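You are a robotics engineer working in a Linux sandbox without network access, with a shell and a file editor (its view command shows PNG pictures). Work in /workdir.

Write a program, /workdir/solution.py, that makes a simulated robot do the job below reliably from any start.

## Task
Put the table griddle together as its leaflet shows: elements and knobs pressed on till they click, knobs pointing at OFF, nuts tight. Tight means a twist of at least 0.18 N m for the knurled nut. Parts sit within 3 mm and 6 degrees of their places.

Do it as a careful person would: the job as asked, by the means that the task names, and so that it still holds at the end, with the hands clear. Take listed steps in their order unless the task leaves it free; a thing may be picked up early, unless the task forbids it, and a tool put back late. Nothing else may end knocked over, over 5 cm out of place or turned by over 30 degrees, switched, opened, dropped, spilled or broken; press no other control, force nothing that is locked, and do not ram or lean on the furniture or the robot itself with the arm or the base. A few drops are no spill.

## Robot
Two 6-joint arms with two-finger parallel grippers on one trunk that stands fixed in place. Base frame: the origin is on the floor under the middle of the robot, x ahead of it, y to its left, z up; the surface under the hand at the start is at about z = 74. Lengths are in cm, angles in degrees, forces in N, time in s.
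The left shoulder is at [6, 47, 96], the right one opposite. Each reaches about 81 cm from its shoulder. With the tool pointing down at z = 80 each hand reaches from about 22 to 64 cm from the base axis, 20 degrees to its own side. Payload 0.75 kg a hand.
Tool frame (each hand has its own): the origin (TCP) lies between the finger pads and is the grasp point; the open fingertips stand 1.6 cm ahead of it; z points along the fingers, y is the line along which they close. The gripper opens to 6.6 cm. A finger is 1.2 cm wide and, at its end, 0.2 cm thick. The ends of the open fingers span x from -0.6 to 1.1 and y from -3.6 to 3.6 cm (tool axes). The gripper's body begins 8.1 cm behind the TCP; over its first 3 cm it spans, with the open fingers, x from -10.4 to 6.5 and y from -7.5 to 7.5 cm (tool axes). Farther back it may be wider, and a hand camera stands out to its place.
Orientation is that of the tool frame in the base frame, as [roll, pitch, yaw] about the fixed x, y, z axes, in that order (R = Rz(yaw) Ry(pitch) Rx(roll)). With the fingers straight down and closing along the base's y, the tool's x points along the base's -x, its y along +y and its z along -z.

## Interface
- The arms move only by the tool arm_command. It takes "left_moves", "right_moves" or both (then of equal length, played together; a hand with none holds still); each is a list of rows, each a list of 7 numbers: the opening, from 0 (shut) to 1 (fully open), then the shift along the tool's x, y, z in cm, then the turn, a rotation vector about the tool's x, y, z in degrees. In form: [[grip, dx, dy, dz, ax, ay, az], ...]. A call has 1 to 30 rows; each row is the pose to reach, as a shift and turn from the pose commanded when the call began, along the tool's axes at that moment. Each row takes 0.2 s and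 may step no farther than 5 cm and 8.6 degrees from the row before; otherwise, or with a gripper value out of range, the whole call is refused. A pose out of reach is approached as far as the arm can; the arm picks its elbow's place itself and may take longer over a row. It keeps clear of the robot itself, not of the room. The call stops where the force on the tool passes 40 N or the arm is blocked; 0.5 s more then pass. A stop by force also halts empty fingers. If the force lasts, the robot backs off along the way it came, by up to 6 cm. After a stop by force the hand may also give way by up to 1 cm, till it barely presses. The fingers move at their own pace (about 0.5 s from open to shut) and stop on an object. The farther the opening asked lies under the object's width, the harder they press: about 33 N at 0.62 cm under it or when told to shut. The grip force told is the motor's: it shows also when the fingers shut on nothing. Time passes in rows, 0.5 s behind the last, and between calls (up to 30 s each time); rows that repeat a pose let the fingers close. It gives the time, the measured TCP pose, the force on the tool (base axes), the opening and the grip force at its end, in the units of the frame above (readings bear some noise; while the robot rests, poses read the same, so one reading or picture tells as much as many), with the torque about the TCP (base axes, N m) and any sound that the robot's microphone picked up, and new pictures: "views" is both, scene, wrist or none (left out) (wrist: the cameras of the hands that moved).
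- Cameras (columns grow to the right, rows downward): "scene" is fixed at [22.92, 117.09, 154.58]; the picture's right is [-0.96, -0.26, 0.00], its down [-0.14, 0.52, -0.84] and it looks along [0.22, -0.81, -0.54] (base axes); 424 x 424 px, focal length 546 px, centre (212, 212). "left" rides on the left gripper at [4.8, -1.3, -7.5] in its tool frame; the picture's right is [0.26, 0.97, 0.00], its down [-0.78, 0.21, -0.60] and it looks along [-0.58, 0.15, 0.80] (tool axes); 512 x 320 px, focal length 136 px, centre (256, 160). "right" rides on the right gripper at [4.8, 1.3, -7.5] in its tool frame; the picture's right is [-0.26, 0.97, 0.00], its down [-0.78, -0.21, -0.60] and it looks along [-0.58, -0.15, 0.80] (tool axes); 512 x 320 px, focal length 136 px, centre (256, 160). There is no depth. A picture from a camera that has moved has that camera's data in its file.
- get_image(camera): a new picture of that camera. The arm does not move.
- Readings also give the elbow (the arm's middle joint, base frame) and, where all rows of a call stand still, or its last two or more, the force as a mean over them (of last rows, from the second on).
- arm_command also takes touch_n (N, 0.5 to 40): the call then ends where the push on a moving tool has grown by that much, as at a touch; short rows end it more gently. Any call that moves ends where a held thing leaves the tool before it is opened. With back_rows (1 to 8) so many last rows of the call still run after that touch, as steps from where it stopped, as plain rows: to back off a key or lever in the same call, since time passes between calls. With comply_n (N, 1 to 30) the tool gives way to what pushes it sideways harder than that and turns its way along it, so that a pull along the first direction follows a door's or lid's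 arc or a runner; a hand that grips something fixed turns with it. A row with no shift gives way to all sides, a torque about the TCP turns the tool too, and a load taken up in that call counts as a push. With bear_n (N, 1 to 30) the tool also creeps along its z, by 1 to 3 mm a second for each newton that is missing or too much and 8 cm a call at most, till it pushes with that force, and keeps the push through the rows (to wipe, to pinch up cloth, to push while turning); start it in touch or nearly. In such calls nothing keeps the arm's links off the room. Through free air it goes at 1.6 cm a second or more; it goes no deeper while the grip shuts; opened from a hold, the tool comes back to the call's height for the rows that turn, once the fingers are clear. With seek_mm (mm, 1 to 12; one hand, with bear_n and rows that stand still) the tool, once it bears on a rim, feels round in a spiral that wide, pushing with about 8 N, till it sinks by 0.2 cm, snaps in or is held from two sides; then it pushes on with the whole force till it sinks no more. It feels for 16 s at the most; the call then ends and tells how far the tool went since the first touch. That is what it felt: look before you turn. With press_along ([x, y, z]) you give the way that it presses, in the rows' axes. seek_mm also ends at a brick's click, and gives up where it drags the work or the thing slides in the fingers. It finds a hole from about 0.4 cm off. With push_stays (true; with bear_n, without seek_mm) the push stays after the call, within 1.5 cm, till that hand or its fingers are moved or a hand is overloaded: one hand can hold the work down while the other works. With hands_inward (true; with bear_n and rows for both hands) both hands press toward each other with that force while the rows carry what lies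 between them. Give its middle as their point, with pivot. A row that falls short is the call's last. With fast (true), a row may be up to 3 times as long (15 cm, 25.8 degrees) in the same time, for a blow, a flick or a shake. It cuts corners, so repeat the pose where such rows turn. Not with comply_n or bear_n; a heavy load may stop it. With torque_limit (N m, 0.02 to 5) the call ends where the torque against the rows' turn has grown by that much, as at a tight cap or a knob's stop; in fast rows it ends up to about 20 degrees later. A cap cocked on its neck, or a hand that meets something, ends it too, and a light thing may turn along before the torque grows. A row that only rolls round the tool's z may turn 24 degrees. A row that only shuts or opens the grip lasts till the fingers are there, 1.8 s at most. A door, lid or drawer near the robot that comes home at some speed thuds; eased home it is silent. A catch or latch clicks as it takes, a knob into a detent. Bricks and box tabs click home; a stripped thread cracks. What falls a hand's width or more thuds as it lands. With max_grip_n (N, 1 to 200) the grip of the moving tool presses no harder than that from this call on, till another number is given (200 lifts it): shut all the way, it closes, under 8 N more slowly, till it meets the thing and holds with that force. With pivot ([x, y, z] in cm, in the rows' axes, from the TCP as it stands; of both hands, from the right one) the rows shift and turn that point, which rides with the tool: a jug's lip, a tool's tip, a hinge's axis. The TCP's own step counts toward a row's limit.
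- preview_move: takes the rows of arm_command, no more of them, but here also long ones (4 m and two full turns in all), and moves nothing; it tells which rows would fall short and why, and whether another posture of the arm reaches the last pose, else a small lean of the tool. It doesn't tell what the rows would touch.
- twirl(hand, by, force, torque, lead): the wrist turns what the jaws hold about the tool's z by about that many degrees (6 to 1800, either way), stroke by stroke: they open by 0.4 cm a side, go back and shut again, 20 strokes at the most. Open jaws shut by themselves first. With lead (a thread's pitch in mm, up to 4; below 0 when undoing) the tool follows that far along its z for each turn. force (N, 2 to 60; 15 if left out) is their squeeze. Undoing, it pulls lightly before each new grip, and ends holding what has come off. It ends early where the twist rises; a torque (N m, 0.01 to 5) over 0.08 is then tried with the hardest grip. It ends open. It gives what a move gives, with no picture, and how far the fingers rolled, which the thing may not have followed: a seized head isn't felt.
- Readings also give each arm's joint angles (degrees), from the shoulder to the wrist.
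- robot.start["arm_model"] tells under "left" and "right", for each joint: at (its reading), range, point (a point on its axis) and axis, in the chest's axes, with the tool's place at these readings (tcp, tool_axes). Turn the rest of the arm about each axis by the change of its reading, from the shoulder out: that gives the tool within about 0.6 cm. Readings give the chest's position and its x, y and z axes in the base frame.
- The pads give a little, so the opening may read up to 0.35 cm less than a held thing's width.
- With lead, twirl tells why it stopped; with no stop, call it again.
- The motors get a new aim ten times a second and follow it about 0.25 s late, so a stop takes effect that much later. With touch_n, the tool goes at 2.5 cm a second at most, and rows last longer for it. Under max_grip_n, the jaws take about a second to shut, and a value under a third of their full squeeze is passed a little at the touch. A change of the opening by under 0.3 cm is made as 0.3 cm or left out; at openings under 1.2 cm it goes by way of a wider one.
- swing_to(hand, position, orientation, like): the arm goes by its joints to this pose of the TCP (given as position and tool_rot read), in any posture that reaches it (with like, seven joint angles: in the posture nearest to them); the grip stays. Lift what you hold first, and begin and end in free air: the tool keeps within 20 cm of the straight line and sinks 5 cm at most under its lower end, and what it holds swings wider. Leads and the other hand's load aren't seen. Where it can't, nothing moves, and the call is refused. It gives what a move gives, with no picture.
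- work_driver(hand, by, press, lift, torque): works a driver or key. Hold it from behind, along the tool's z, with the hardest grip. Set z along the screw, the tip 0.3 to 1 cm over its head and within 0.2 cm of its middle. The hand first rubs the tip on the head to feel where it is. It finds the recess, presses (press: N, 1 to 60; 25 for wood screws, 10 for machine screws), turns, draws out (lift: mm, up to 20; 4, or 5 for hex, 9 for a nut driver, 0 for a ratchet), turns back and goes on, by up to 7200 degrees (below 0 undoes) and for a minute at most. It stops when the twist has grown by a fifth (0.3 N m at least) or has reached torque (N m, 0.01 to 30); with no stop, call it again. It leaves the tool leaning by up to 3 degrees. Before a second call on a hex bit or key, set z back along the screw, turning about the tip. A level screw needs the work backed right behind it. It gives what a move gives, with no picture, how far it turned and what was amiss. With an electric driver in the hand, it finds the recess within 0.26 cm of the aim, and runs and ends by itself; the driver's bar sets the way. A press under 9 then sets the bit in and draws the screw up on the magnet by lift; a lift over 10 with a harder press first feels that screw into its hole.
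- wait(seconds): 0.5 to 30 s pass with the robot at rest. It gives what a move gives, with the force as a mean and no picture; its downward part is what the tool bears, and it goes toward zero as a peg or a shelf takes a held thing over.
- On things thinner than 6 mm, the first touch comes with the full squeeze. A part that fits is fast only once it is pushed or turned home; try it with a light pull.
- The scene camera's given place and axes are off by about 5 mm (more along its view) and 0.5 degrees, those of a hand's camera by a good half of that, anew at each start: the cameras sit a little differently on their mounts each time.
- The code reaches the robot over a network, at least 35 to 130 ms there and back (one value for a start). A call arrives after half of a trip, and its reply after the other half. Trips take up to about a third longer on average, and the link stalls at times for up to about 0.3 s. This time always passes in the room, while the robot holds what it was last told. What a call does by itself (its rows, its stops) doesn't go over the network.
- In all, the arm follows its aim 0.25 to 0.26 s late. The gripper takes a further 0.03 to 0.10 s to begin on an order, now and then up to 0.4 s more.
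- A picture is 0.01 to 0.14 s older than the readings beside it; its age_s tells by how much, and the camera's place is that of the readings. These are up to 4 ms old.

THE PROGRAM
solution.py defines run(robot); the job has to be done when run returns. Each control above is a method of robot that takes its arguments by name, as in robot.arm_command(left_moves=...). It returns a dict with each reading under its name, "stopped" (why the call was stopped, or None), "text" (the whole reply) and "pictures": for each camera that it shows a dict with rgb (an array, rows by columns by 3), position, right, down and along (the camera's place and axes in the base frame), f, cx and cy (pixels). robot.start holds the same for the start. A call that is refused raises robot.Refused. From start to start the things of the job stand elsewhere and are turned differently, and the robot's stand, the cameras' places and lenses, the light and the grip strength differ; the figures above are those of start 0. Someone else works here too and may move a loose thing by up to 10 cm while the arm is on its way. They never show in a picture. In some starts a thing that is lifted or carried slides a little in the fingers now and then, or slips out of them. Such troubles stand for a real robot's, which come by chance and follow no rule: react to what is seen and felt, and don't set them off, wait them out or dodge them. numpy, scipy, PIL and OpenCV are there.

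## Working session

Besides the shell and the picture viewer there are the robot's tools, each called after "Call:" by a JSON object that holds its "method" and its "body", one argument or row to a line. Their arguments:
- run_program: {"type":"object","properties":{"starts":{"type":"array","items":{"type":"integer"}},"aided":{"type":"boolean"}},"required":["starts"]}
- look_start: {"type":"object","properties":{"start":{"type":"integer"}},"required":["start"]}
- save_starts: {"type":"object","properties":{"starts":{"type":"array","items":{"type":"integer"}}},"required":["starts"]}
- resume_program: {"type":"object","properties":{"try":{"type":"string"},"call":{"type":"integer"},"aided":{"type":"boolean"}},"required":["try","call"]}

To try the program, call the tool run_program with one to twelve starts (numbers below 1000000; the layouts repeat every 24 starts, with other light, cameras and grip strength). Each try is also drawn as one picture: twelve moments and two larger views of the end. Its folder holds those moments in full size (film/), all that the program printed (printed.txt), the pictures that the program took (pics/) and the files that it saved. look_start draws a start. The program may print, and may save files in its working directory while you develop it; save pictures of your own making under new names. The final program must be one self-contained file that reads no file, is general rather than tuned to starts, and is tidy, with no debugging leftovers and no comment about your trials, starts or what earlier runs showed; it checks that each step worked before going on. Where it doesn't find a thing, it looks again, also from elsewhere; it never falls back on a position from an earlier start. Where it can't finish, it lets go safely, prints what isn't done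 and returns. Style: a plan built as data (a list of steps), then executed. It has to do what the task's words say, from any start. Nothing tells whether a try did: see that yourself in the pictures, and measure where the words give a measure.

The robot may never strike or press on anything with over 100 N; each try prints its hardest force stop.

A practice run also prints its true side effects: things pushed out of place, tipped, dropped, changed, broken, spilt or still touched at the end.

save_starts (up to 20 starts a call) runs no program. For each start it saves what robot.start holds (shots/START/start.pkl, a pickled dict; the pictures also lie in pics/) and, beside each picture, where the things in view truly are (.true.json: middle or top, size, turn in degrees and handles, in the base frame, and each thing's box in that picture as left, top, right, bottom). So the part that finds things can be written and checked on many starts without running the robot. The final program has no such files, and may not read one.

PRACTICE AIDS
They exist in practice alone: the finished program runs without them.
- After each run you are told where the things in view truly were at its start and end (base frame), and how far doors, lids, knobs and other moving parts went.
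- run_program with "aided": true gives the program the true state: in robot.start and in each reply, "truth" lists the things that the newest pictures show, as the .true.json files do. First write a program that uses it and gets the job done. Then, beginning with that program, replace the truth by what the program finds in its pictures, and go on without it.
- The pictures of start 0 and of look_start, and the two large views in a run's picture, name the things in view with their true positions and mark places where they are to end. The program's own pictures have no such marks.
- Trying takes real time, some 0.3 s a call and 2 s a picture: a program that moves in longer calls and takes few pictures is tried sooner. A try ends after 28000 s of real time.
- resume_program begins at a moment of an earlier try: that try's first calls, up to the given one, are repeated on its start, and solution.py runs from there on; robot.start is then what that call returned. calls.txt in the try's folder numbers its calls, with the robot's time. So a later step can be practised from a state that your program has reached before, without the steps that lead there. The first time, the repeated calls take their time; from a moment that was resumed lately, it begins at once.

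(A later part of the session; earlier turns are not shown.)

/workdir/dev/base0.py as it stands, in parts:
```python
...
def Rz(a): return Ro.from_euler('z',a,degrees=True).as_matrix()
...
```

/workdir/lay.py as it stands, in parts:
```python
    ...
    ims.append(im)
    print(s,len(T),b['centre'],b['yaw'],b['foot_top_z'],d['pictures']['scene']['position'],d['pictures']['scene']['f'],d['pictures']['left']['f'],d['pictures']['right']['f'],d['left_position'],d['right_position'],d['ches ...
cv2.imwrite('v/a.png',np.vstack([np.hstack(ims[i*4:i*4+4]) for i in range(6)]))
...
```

Call:
{"method": "run_program", "body": {
  "starts": [0,3,4,5],
  "aided": true
}}

```text
start 0: the program ran to its end; ended at 160 s after 74 calls; force stops 0; side effects: none; picture: runs/004_start0/film.png
truly, at the start (base frame, cm): griddle base middle [54.6, 4.5, 77.5], turned -93.0 degrees; long splash guard middle [44.6, -33.0, 77.7], turned 0.0 degrees; grease cup middle [34.1, -10.6, 75.4], turned -49.0 degrees; ceramic rest middle [60.4, -23.4, 74.6], turned -99.0 degrees; ribbed plate middle [40.1, 30.3, 75.3], turned -90.0 degrees; lock pin middle [30.9, -19.2, 75.5], turned -19.0 degrees; side handle middle [36.7, 42.8, 74.7], turned 61.0 degrees; short splash guard middle [36.9, -36.2, 77.7], turned 0.0 degrees; ceramic rest middle [67.7, -20.9, 74.6], turned 11.0 degrees; flat plate middle [54.3, 34.0, 75.3], turned -88.0 degrees; lock pin middle [39.9, 2.9, 75.5], turned -13.0 degrees; side handle middle [78.0, 41.7, 74.7], turned 113.0 degrees; short splash guard middle [52.3, -36.2, 77.7], turned 0.0 degrees; heating element middle [39.1, -22.0, 74.7], turned -90.0 degrees; knurled nut middle [64.1, 40.1, 74.6], turned -107.0 degrees; heating element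 middle [51.3, -24.0, 74.7], turned -97.0 degrees
truly, at the end (base frame, cm): griddle base middle [54.6, 4.5, 77.5], turned -93.0 degrees; long splash guard middle [44.6, -33.0, 77.7], turned 0.0 degrees; grease cup middle [34.1, -10.6, 75.4], turned -49.0 degrees; ceramic rest middle [60.4, -23.4, 74.6], turned -99.0 degrees; ribbed plate middle [40.1, 30.3, 75.3], turned -90.0 degrees; lock pin middle [30.9, -19.2, 75.5], turned -19.0 degrees; side handle middle [36.7, 42.8, 74.7], turned 61.0 degrees; short splash guard middle [36.9, -36.2, 77.7], turned 0.0 degrees; ceramic rest middle [67.7, -20.9, 74.6], turned 11.0 degrees; flat plate middle [54.3, 34.0, 75.3], turned -88.0 degrees; lock pin middle [39.9, 2.9, 75.5], turned -13.0 degrees; side handle middle [78.0, 41.7, 74.7], turned 113.0 degrees; short splash guard middle [52.3, -36.2, 77.7], turned 0.0 degrees; heating element middle [39.1, -22.0, 74.7], turned -90.0 degrees; knurled nut middle [64.1, 40.1, 74.6], turned -107.0 degrees; heating element middle [51.3, -24.0, 74.7], turned -97.0 degrees
1798076174.1621816 1798076326.684998

start 3: the program ran to its end; ended at 60 s after 43 calls; force stops 0; side effects: none; picture: runs/004_start3/film.png
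truly, at the start (base frame, cm): griddle base middle [54.7, -11.6, 77.5], turned 90.0 degrees; long splash guard middle [40.1, -45.5, 77.7], turned -4.0 degrees; grease cup middle [34.0, -26.7, 75.4], turned -61.0 degrees; ceramic rest middle [64.4, -32.5, 74.6], turned 17.0 degrees; ribbed plate middle [37.8, 16.2, 75.3], turned -167.0 degrees; lock pin middle [36.3, 0.6, 75.5], turned -153.0 degrees; side handle middle [36.4, 28.3, 74.7], turned -94.0 degrees; short splash guard middle [32.2, -48.1, 77.7], turned -4.0 degrees; ceramic rest middle [72.0, -41.3, 74.6], turned 84.0 degrees; flat plate middle [53.8, 15.9, 75.3], turned 180.0 degrees; lock pin middle [27.1, -1.4, 75.5], turned -99.0 degrees; side handle middle [48.4, 28.9, 74.7], turned 78.0 degrees; short splash guard middle [47.5, -49.3, 77.7], turned -4.0 degrees; heating element middle [32.7, -36.4, 74.7], turned -90.0 degrees; knurled nut middle [67.6, 31.8, 74.6], turned 43.0 degrees; heating element middle [45.5, -36.4, 74.7], turned -90.0 degrees
truly, at the end (base frame, cm): griddle base middle [54.7, -11.6, 77.5], turned 90.0 degrees; long splash guard middle [40.1, -45.5, 77.7], turned -4.0 degrees; grease cup middle [34.0, -26.7, 75.4], turned -61.0 degrees; ceramic rest middle [64.4, -32.5, 74.6], turned 17.0 degrees; ribbed plate middle [37.8, 16.2, 75.3], turned -167.0 degrees; lock pin middle [36.3, 0.6, 75.5], turned -153.0 degrees; side handle middle [36.4, 28.3, 74.7], turned -94.0 degrees; short splash guard middle [32.2, -48.1, 77.7], turned -4.0 degrees; ceramic rest middle [72.0, -41.3, 74.6], turned 84.0 degrees; flat plate middle [53.8, 15.9, 75.3], turned 180.0 degrees; lock pin middle [27.1, -1.4, 75.5], turned -99.0 degrees; side handle middle [48.4, 28.9, 74.7], turned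 78.0 degrees; short splash guard middle [47.5, -49.3, 77.7], turned -4.0 degrees; heating element middle [32.7, -36.4, 74.7], turned -90.0 degrees; knurled nut middle [67.6, 31.8, 74.6], turned 43.0 degrees; heating element middle [45.5, -36.4, 74.7], turned -90.0 degrees
1798076168.1639957 1798076236.2994797

start 4: the program ran to its end; ended at 64 s after 43 calls; force stops 0; side effects: none; picture: runs/004_start4/film.png
truly, at the start (base frame, cm): griddle base middle [51.2, 10.8, 77.5], turned -92.0 degrees; long splash guard middle [42.8, -27.4, 77.7], turned 2.0 degrees; grease cup middle [28.5, -7.8, 75.4], turned 161.0 degrees; ceramic rest middle [66.3, -23.8, 74.6], turned 3.0 degrees; ribbed plate middle [33.8, 37.5, 75.3], turned -85.0 degrees; lock pin middle [36.6, -9.3, 75.5], turned -134.0 degrees; side handle middle [31.4, 49.1, 74.7], turned -89.0 degrees; short splash guard middle [35.3, -30.9, 77.7], turned 2.0 degrees; ceramic rest middle [61.1, -17.6, 74.6], turned -120.0 degrees; flat plate middle [51.1, 37.0, 75.3], turned -95.0 degrees; lock pin middle [31.1, 12.1, 75.5], turned -84.0 degrees; side handle middle [43.2, 49.7, 74.7], turned -90.0 degrees; short splash guard middle [50.6, -30.3, 77.7], turned 2.0 degrees; heating element middle [32.8, -18.5, 74.7], turned -99.0 degrees; knurled nut middle [61.4, 47.4, 74.6], turned 16.0 degrees; heating element middle [50.6, -17.4, 74.7], turned -80.0 degrees
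truly, at the end (base frame, cm): griddle base middle [51.2, 10.8, 77.5], turned -92.0 degrees; long splash guard middle [42.8, -27.4, 77.7], turned 2.0 degrees; grease cup middle [28.5, -7.8, 75.4], turned 161.0 degrees; ceramic rest middle [66.3, -23.8, 74.6], turned 3.0 degrees; ribbed plate middle [33.8, 37.5, 75.3], turned -85.0 degrees; lock pin middle [36.6, -9.3, 75.5], turned -134.0 degrees; side handle middle [31.4, 49.1, 74.7], turned -89.0 degrees; short splash guard middle [35.3, -30.9, 77.7], turned 2.0 degrees; ceramic rest middle [61.1, -17.6, 74.6], turned -120.0 degrees; flat plate middle [51.1, 37.0, 75.3], turned -95.0 degrees; lock pin middle [31.1, 12.1, 75.5], turned -84.0 degrees; side handle middle [43.2, 49.7, 74.7], turned -90.0 degrees; short splash guard middle [50.6, -30.3, 77.7], turned 2.0 degrees; heating element middle [32.8, -18.5, 74.7], turned -99.0 degrees; knurled nut middle [61.4, 47.4, 74.6], turned 16.0 degrees; heating element middle [50.6, -17.4, 74.7], turned -80.0 degrees
1798076171.5584 1798076240.7097201

start 5: the program ran to its end; ended at 62 s after 43 calls; force stops 0; side effects: none; picture: runs/004_start5/film.png
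truly, at the start (base frame, cm): griddle base middle [49.7, -10.2, 77.5], turned -90.0 degrees; long splash guard middle [40.6, -46.3, 77.7], turned -1.0 degrees; grease cup middle [34.9, -27.1, 75.4], turned -83.0 degrees; ceramic rest middle [62.2, -37.5, 74.6], turned -158.0 degrees; ribbed plate middle [33.8, 17.0, 75.3], turned -91.0 degrees; lock pin middle [41.6, -37.1, 75.5], turned -62.0 degrees; side handle middle [33.0, 26.7, 74.7], turned -89.0 degrees; short splash guard middle [32.9, -49.3, 77.7], turned -1.0 degrees; ceramic rest middle [71.0, -45.1, 74.6], turned 46.0 degrees; flat plate middle [49.7, 19.1, 75.3], turned -82.0 degrees; lock pin middle [33.4, -8.3, 75.5], turned 40.0 degrees; side handle middle [68.5, 18.8, 74.7], turned 0.0 degrees; short splash guard middle [48.3, -49.6, 77.7], turned -1.0 degrees; heating element middle [32.2, -37.5, 74.7], turned 10.0 degrees; knurled nut middle [43.4, 29.5, 74.6], turned -87.0 degrees; heating element middle [50.0, -34.5, 74.7], turned -91.0 degrees
truly, at the end (base frame, cm): griddle base middle [49.7, -10.2, 77.5], turned -90.0 degrees; long splash guard middle [40.6, -46.3, 77.7], turned -1.0 degrees; grease cup middle [34.9, -27.1, 75.4], turned -83.0 degrees; ceramic rest middle [62.2, -37.5, 74.6], turned -158.0 degrees; ribbed plate middle [33.8, 17.0, 75.3], turned -91.0 degrees; lock pin middle [41.6, -37.1, 75.5], turned -62.0 degrees; side handle middle [33.0, 26.7, 74.7], turned -89.0 degrees; short splash guard middle [32.9, -49.3, 77.7], turned -1.0 degrees; ceramic rest middle [71.0, -45.1, 74.6], turned 46.0 degrees; flat plate middle [49.7, 19.1, 75.3], turned -82.0 degrees; lock pin middle [33.4, -8.3, 75.5], turned 40.0 degrees; side handle middle [68.5, 18.8, 74.7], turned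 0.0 degrees; short splash guard middle [48.3, -49.6, 77.7], turned -1.0 degrees; heating element middle [32.2, -37.5, 74.7], turned 10.0 degrees; knurled nut middle [43.4, 29.5, 74.6], turned -87.0 degrees; heating element middle [50.0, -34.5, 74.7], turned -91.0 degrees
1798076171.0590048 1798076240.1495943
```

```bash
ls /workdir/runs; df -h /workdir
```

```text
003_start0
004_start0
004_start3
004_start4
004_start5
Filesystem      Size  Used Avail Use% Mounted on
/dev/vda        252G  1.6G   80G   2% /
```

```bash
cd /workdir && cat > dev/data.py <<'E'
import pickle,cv2,numpy as np,functools
@functools.lru_cache(None)
def pics(run):
    L=pickle.load(open(f'/workdir/runs/{run}/log.pkl','rb'))
    return [dict(p,cam=c,reply=r) for n,k,r in L[1:] for c,p in r.get('pictures',{}).items()]
def sheet(ims,cols,scale=1,out='/workdir/v/a.png',labels=None):
    ims=[cv2.resize(np.ascontiguousarray(i[:,:,::-1]),None,fx=scale,fy=scale,interpolation=cv2.INTER_CUBIC if scale>=1 else cv2.INTER_AREA) for i in ims]
    H=max(i.shape[0] for i in ims);W=max(i.shape[1] for i in ims);rows=(len(ims)+cols-1)//cols
    M=np.zeros((H*rows,W*cols,3),np.uint8)
    for k,i in enumerate(ims):
        cv2.putText(i,str(labels[k] if labels is not None else k),(3,16),0,.55,(0,255,255),1)
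        M[k//cols*H:k//cols*H+i.shape[0],k%cols*W:k%cols*W+i.shape[1]]=i
    cv2.imwrite(out,M)
E
cd dev; python3 -c "
from data import *
P=pics('004_start5');print(len(P));sheet([p['rgb'][:220,56:456] for p in P],6,.8)"
```

```text
42
```

View /workdir/v/a.png

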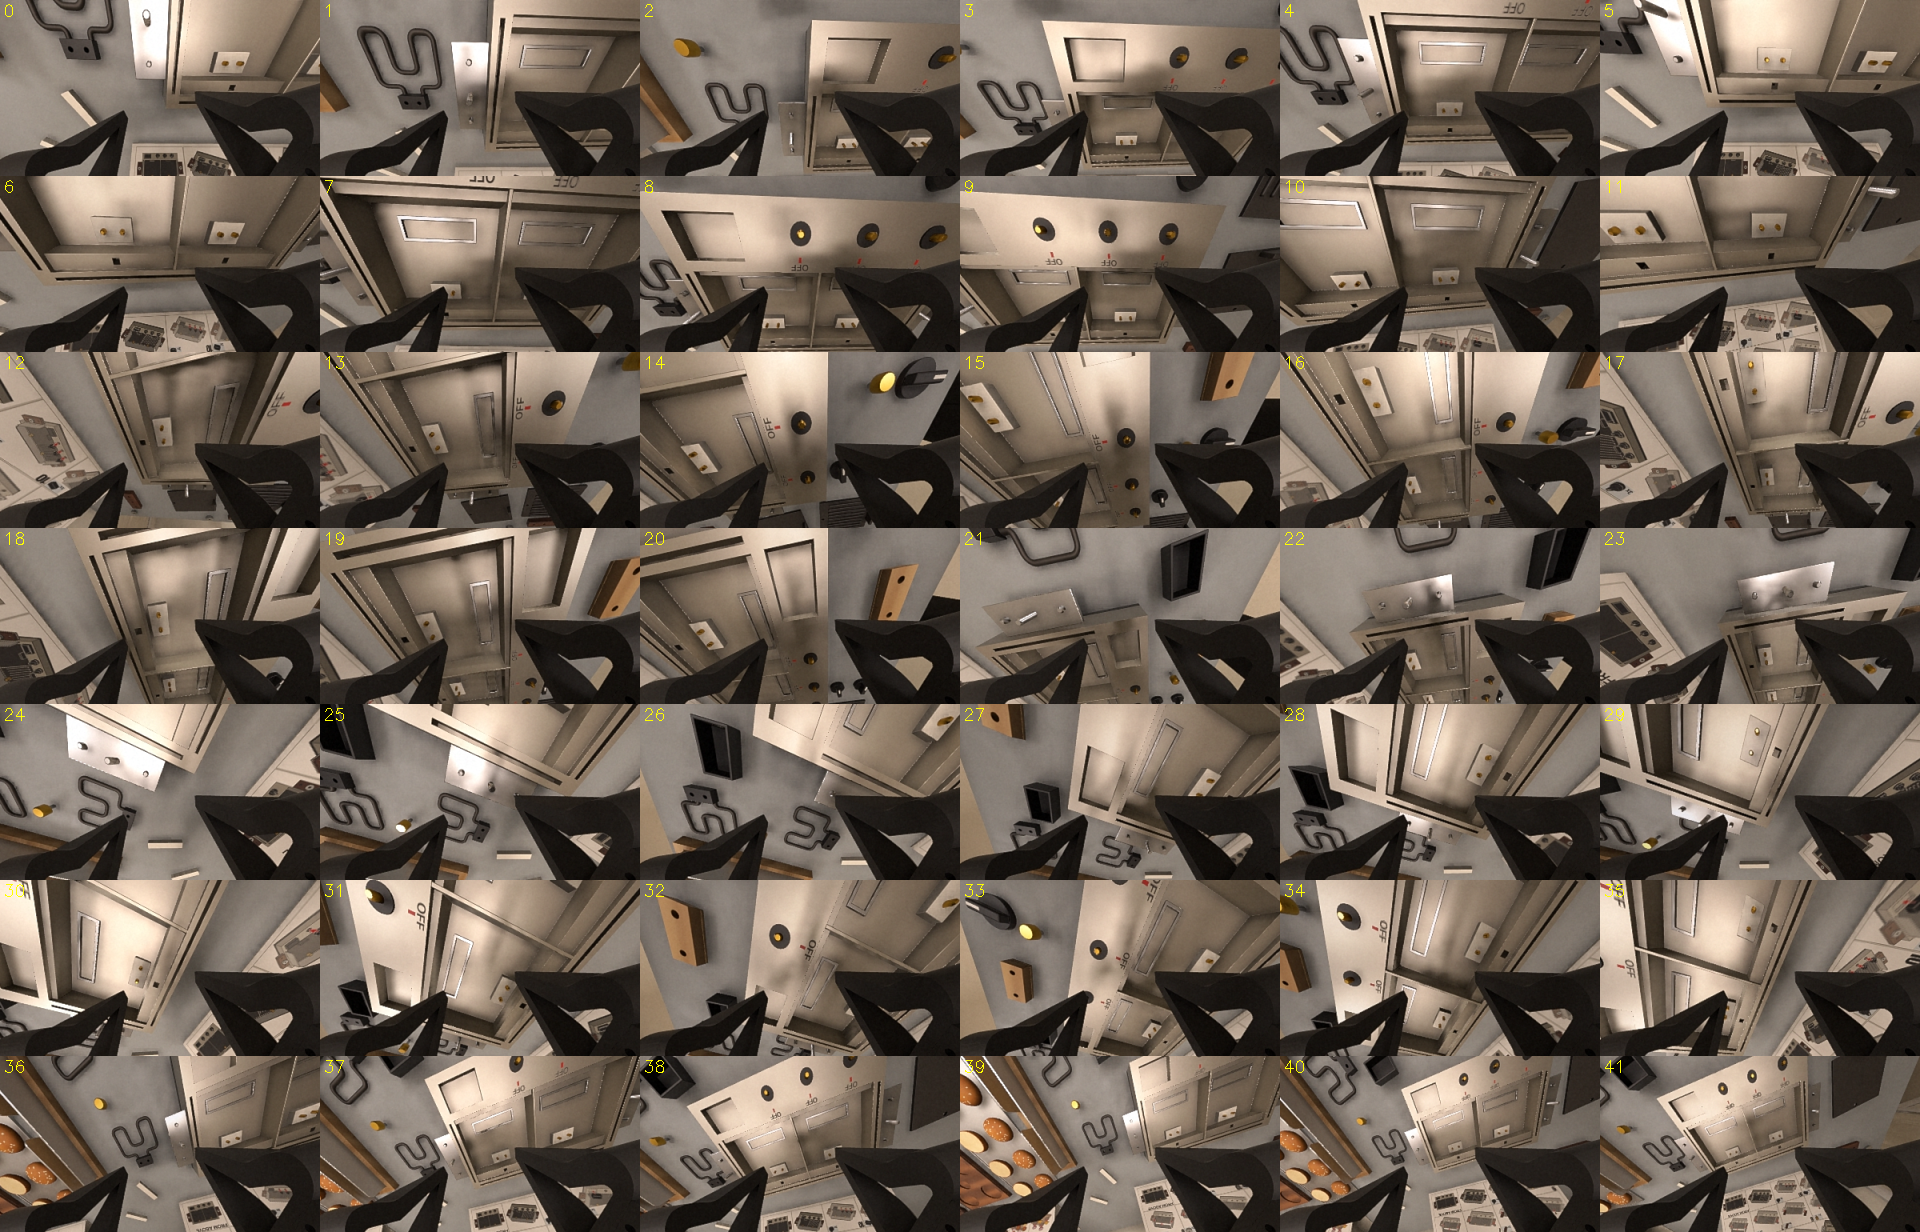

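```bash
cd /workdir/dev; python3 -c "
from data import *
P=pics('004_start5');I=[4,8,6,22];sheet([P[i]['rgb'][:180,76:436] for i in I],2,2.7,labels=I)
P=pics('004_start0');print(len(P));sheet([p['rgb'][:180,106:406] for p in P],10,.66,out='/workdir/v/b.png')"
```

```text
69
```

View /workdir/v/a.png

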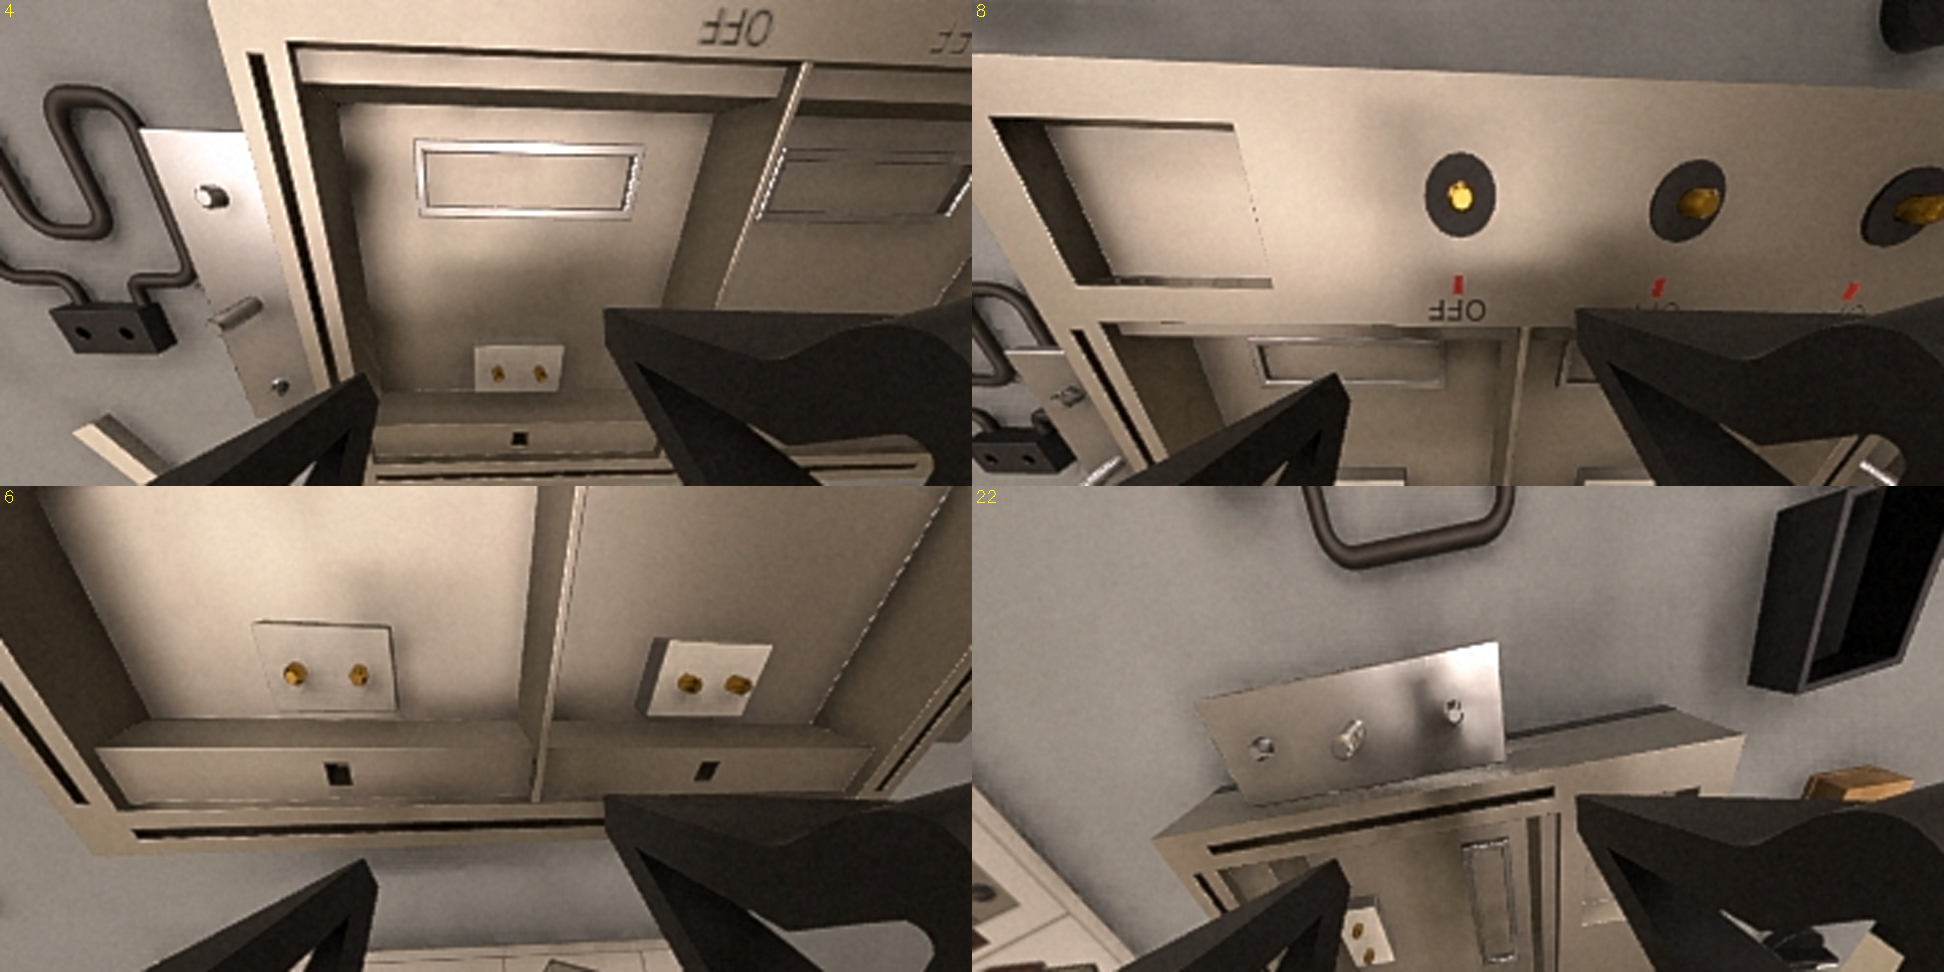

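View /workdir/v/b.png

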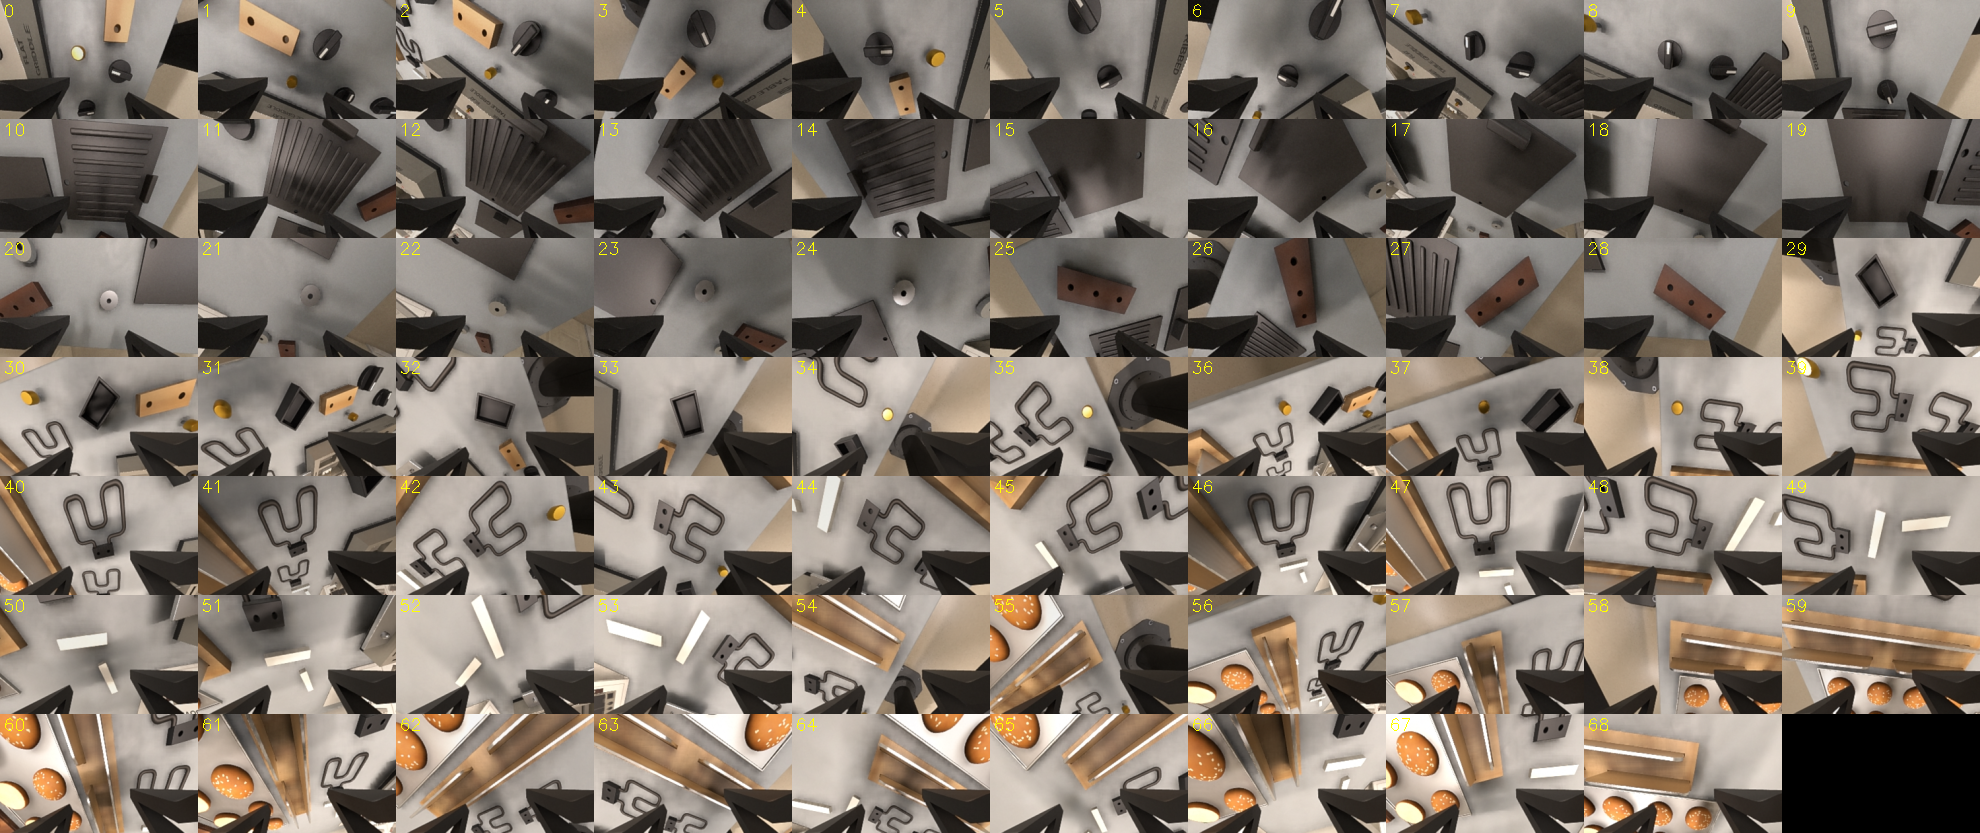

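```bash
cd /workdir/dev; python3 -c "
from data import *
P=pics('004_start0')
def crop(i,u,v,r=45):
    u=int(u/.66+106);v=max(r,int(v/.66));im=P[i]['rgb'][v-r:v+r,u-r:u+r];return (255*(im/255.)**.7).astype(np.uint8)
L=[(2,130,40),(9,100,32),(8,85,55),(7,135,65),(22,100,70),(24,112,55),(31,25,50),(19,150,68),(10,148,70),(44,85,40),(46,100,70),(16,125,80)]
sheet([crop(*l) for l in L],6,3.6,labels=[l[0] for l in L])
I=[56,59,62,63,66,68];sheet([P[i]['rgb'][:200,56:456] for i in I],3,1.65,labels=I,out='/workdir/v/b.png')"
```

```text
(no output)
```

View /workdir/v/a.png

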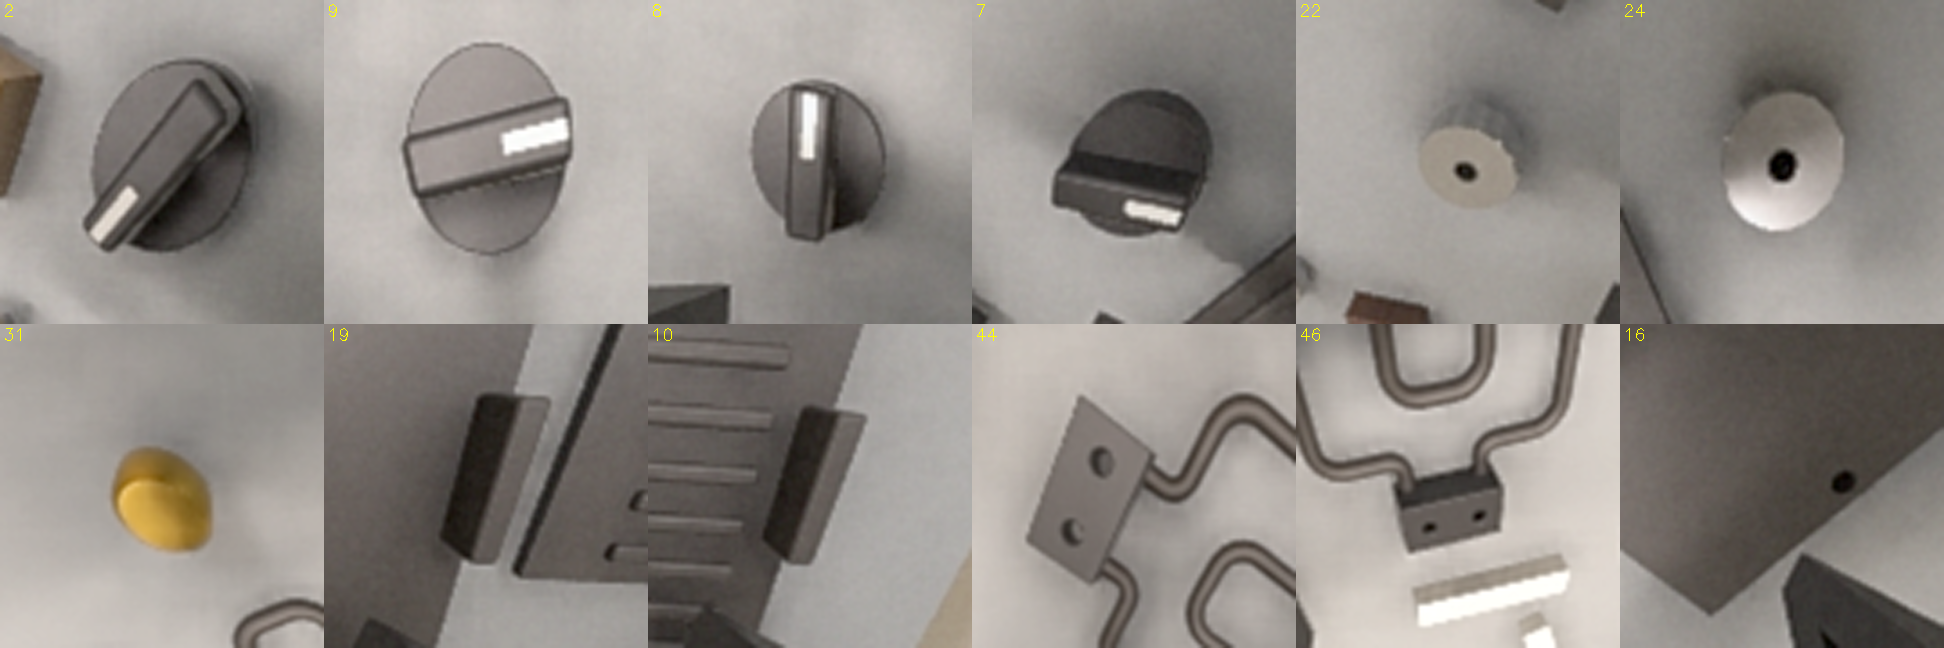

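View /workdir/v/b.png

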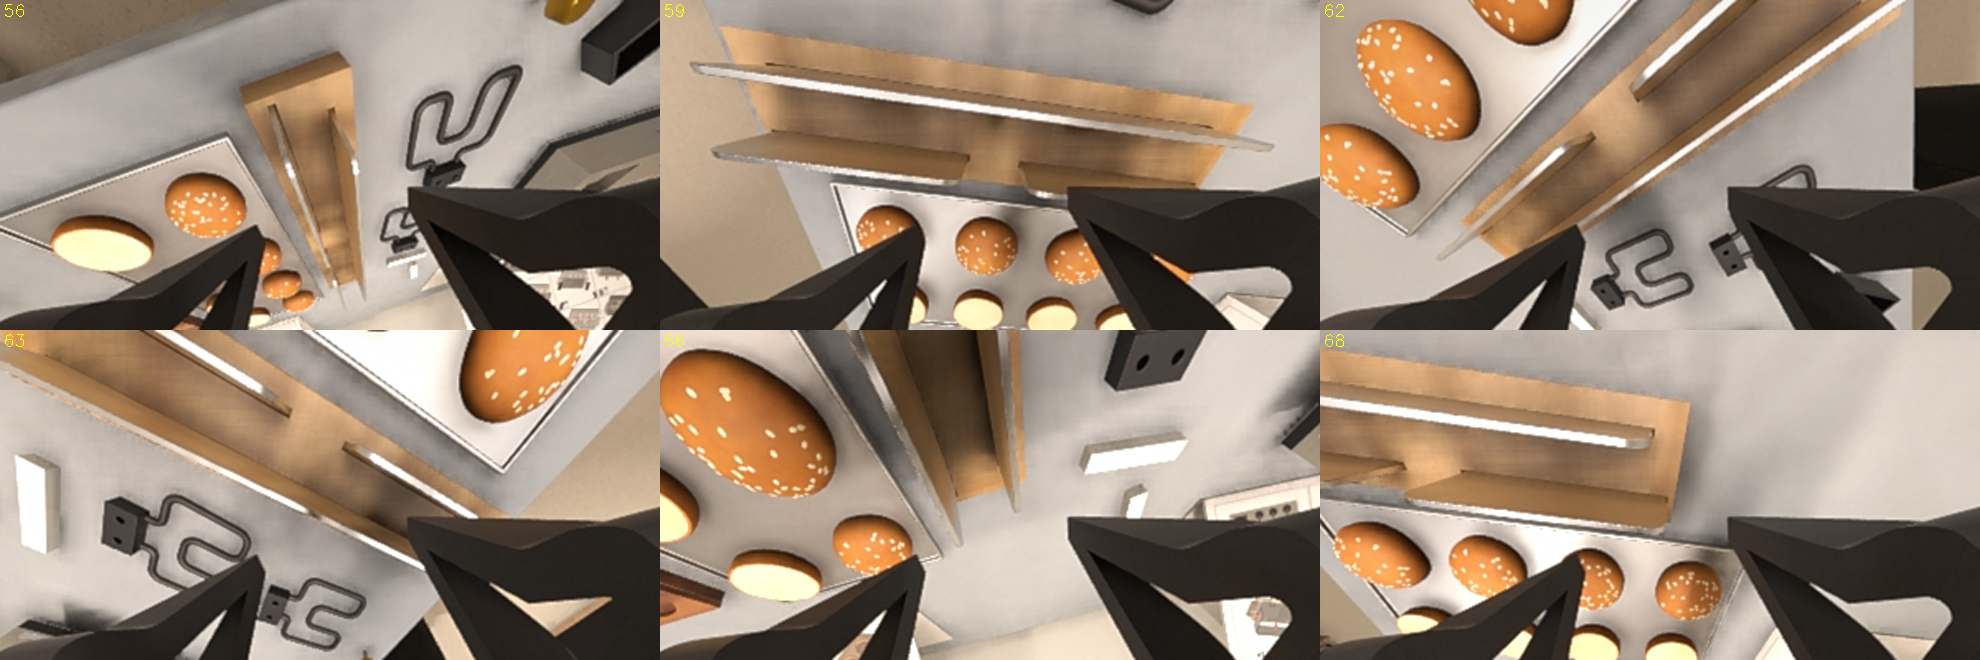

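```bash
cd /workdir/dev; cat > ba0.py <<'E'
from data import *
from base0 import *
from scipy.optimize import least_squares
P=pics('004_start5')
par=dict(W=14.3,H=5.5,rx=12.6,ry0=-4,ry1=8.5,gx0=13.2,gx1=13.6,gy0=-3.7,gy1=8.3,by0=-2.5,by1=7,bz=3.5,bc=6.3,fx=3.9,fy0=-1,fy1=1,fz=2,sx=2,sy0=4,sy1=6.5,sz=2.5,hy=7.5,lz=5,ly0=-3,ly1=6.5,floor=1.5,dx=16,dy=3,dz=4.5,yc=2.2,stz=6,px0=7,px1=12.5,py0=-8.7,py1=-5,pz=3.5,k0=2,kd=5.5,ky=-7,my=-5,ax=12.6,ay0=8.9,ay1=9.3,dv=.15)
obs={4:[('rx,ry0,H',287,43),('gx1,gy0,H',247,53),('gx0,gy0,H',262,53),('17.6,by0,bz',139,128),('bc+fx,fy0,fz',414,139),('bc-fx,fy0,fz',645,145),('bc-fx,fy1,fz',630,219),('bc+fx,fy1,fz',419,216),('bc+sx,sy0,sz',474,345),('bc-sx,sy0,sz',564,345),('bc-sx,sy1,sz',557,391),('bc+sx,sy1,sz',476,391),('bc,hy,lz',519,439),('rx,ly0,floor',340,104),('dv,ly0,floor',712,114),('dx,yc-dy,dz',204,195),('dx,yc,stz',215,326),('dx,yc+dy,dz',277,388)],
8:[('px1,py0,H',989,116),('px0,py0,H',1233,123),('px0,py1,H',1272,289),('px1,py1,H',1076,285),('k0,ky,H',1460,194),('k0-kd,ky,H',1688,200),('k0-2*kd,ky,H',1910,207),('k0,my,H',1458,284),('k0-kd,my,H',1659,287),('k0-2*kd,my,H',1851,291),('rx,ry0,H',1097,323),('gx1,gy0,H',1070,329),('gx0,gy0,H',1082,329),('px1,py0,pz',1044,125),('px1,py1,pz',1113,276)],
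6:[('W,9.85,H',95,855),('ax,ay0,H',132,830),('ax,ay1,H',137,839),('gx1,gy1,H',78,804),('gx0,gy1,H',90,804),('rx,ry1,H',122,809),('bc+sx,sy0,sz',253,623),('bc-sx,sy0,sz',388,627),('bc-sx,sy1,sz',395,711),('bc+sx,sy1,sz',272,710),('bc,hy,lz',339,773),('-bc,hy,lz',707,770),('-bc+sx,sy0,sz',668,641),('-bc-sx,sy0,sz',773,644),('-bc-sx,sy1,sz',740,716),('-bc+sx,sy1,sz',647,715),('rx,ly1,lz',95,748),('rx,ly1,floor',146,717)],
22:[('W,-9.85,H',1745,735),('W,9.85,H',1153,838),('17.6,by0,bz',1498,642),('17.6,by1,bz',1196,699),('W,by0,bz',1505,762),('W,by1,bz',1255,806),('gx1,gy0,H',1555,787),('gx0,gy0,H',1555,797),('gx1,gy1,H',1208,846),('gx0,gy1,H',1214,854),('dx,yc-dy,dz',1455,704),('dx,yc+dy,dz',1258,741),('dx,yc,stz',1355,727)]}
K=list(par);x0=np.r_[list(par.values()),np.zeros(24)]
def res(x):
    d=dict(zip(K,x));r=[]
    for j,(i,o) in enumerate(obs.items()):
        c=P[i];e=x[len(K)+6*j:][:6];R=Ro.from_rotvec(e[3:],degrees=True).as_matrix()@np.array([c['right'],c['down'],c['along']]).T
        for s,u,v in o:
            X=Rz(-90)@eval(s,{},d)+[49.7,-10.2,74];q=R.T@(X-c['position']-e[:3])
            r+=list(q[:2]/q[2]*135.8+[256,160]-[(u%972+.5)/2.7+76,(v%486+.5)/2.7])
    return np.r_[r,(x-x0)*.03]
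s=least_squares(res,x0);print(np.sqrt(np.mean(s.fun**2)));print({k:round(float(v),2) for k,v in zip(K,s.x)});print(s.x[len(K):].reshape(-1,6))
E
python3 ba0.py
```

```text
0.38909902376396954
{'W': 14.03, 'H': 5.26, 'rx': 12.47, 'ry0': -3.91, 'ry1': 8.42, 'gx0': 13.1, 'gx1': 13.43, 'gy0': -3.72, 'gy1': 8.22, 'by0': -2.42, 'by1': 7.08, 'bz': 3.59, 'bc': 6.36, 'fx': 3.96, 'fy0': -2.43, 'fy1': -0.21, 'fz': 1.31, 'sx': 1.88, 'sy0': 4.26, 'sy1': 6.42, 'sz': 2.72, 'hy': 7.68, 'lz': 4.69, 'ly0': -3.21, 'ly1': 6.87, 'floor': 1.96, 'dx': 16.21, 'dy': 3.23, 'dz': 4.1, 'yc': 2.32, 'stz': 5.84, 'px0': 6.51, 'px1': 12.48, 'py0': -9.09, 'py1': -5.11, 'pz': 3.77, 'k0': 0.71, 'kd': 6.41, 'ky': -7.76, 'my': -5.38, 'ax': 12.56, 'ay0': 9.08, 'ay1': 9.37, 'dv': 0.72}
[[ 0.25  0.07 -0.39  1.36  0.25 -3.86]
 [ 0.19  1.42  1.12  1.3   1.78 -4.11]
 [ 0.27 -0.46 -0.06  3.44  1.12 -3.12]
 [ 0.91  0.67  0.08 -1.52  4.75 -3.58]]
```

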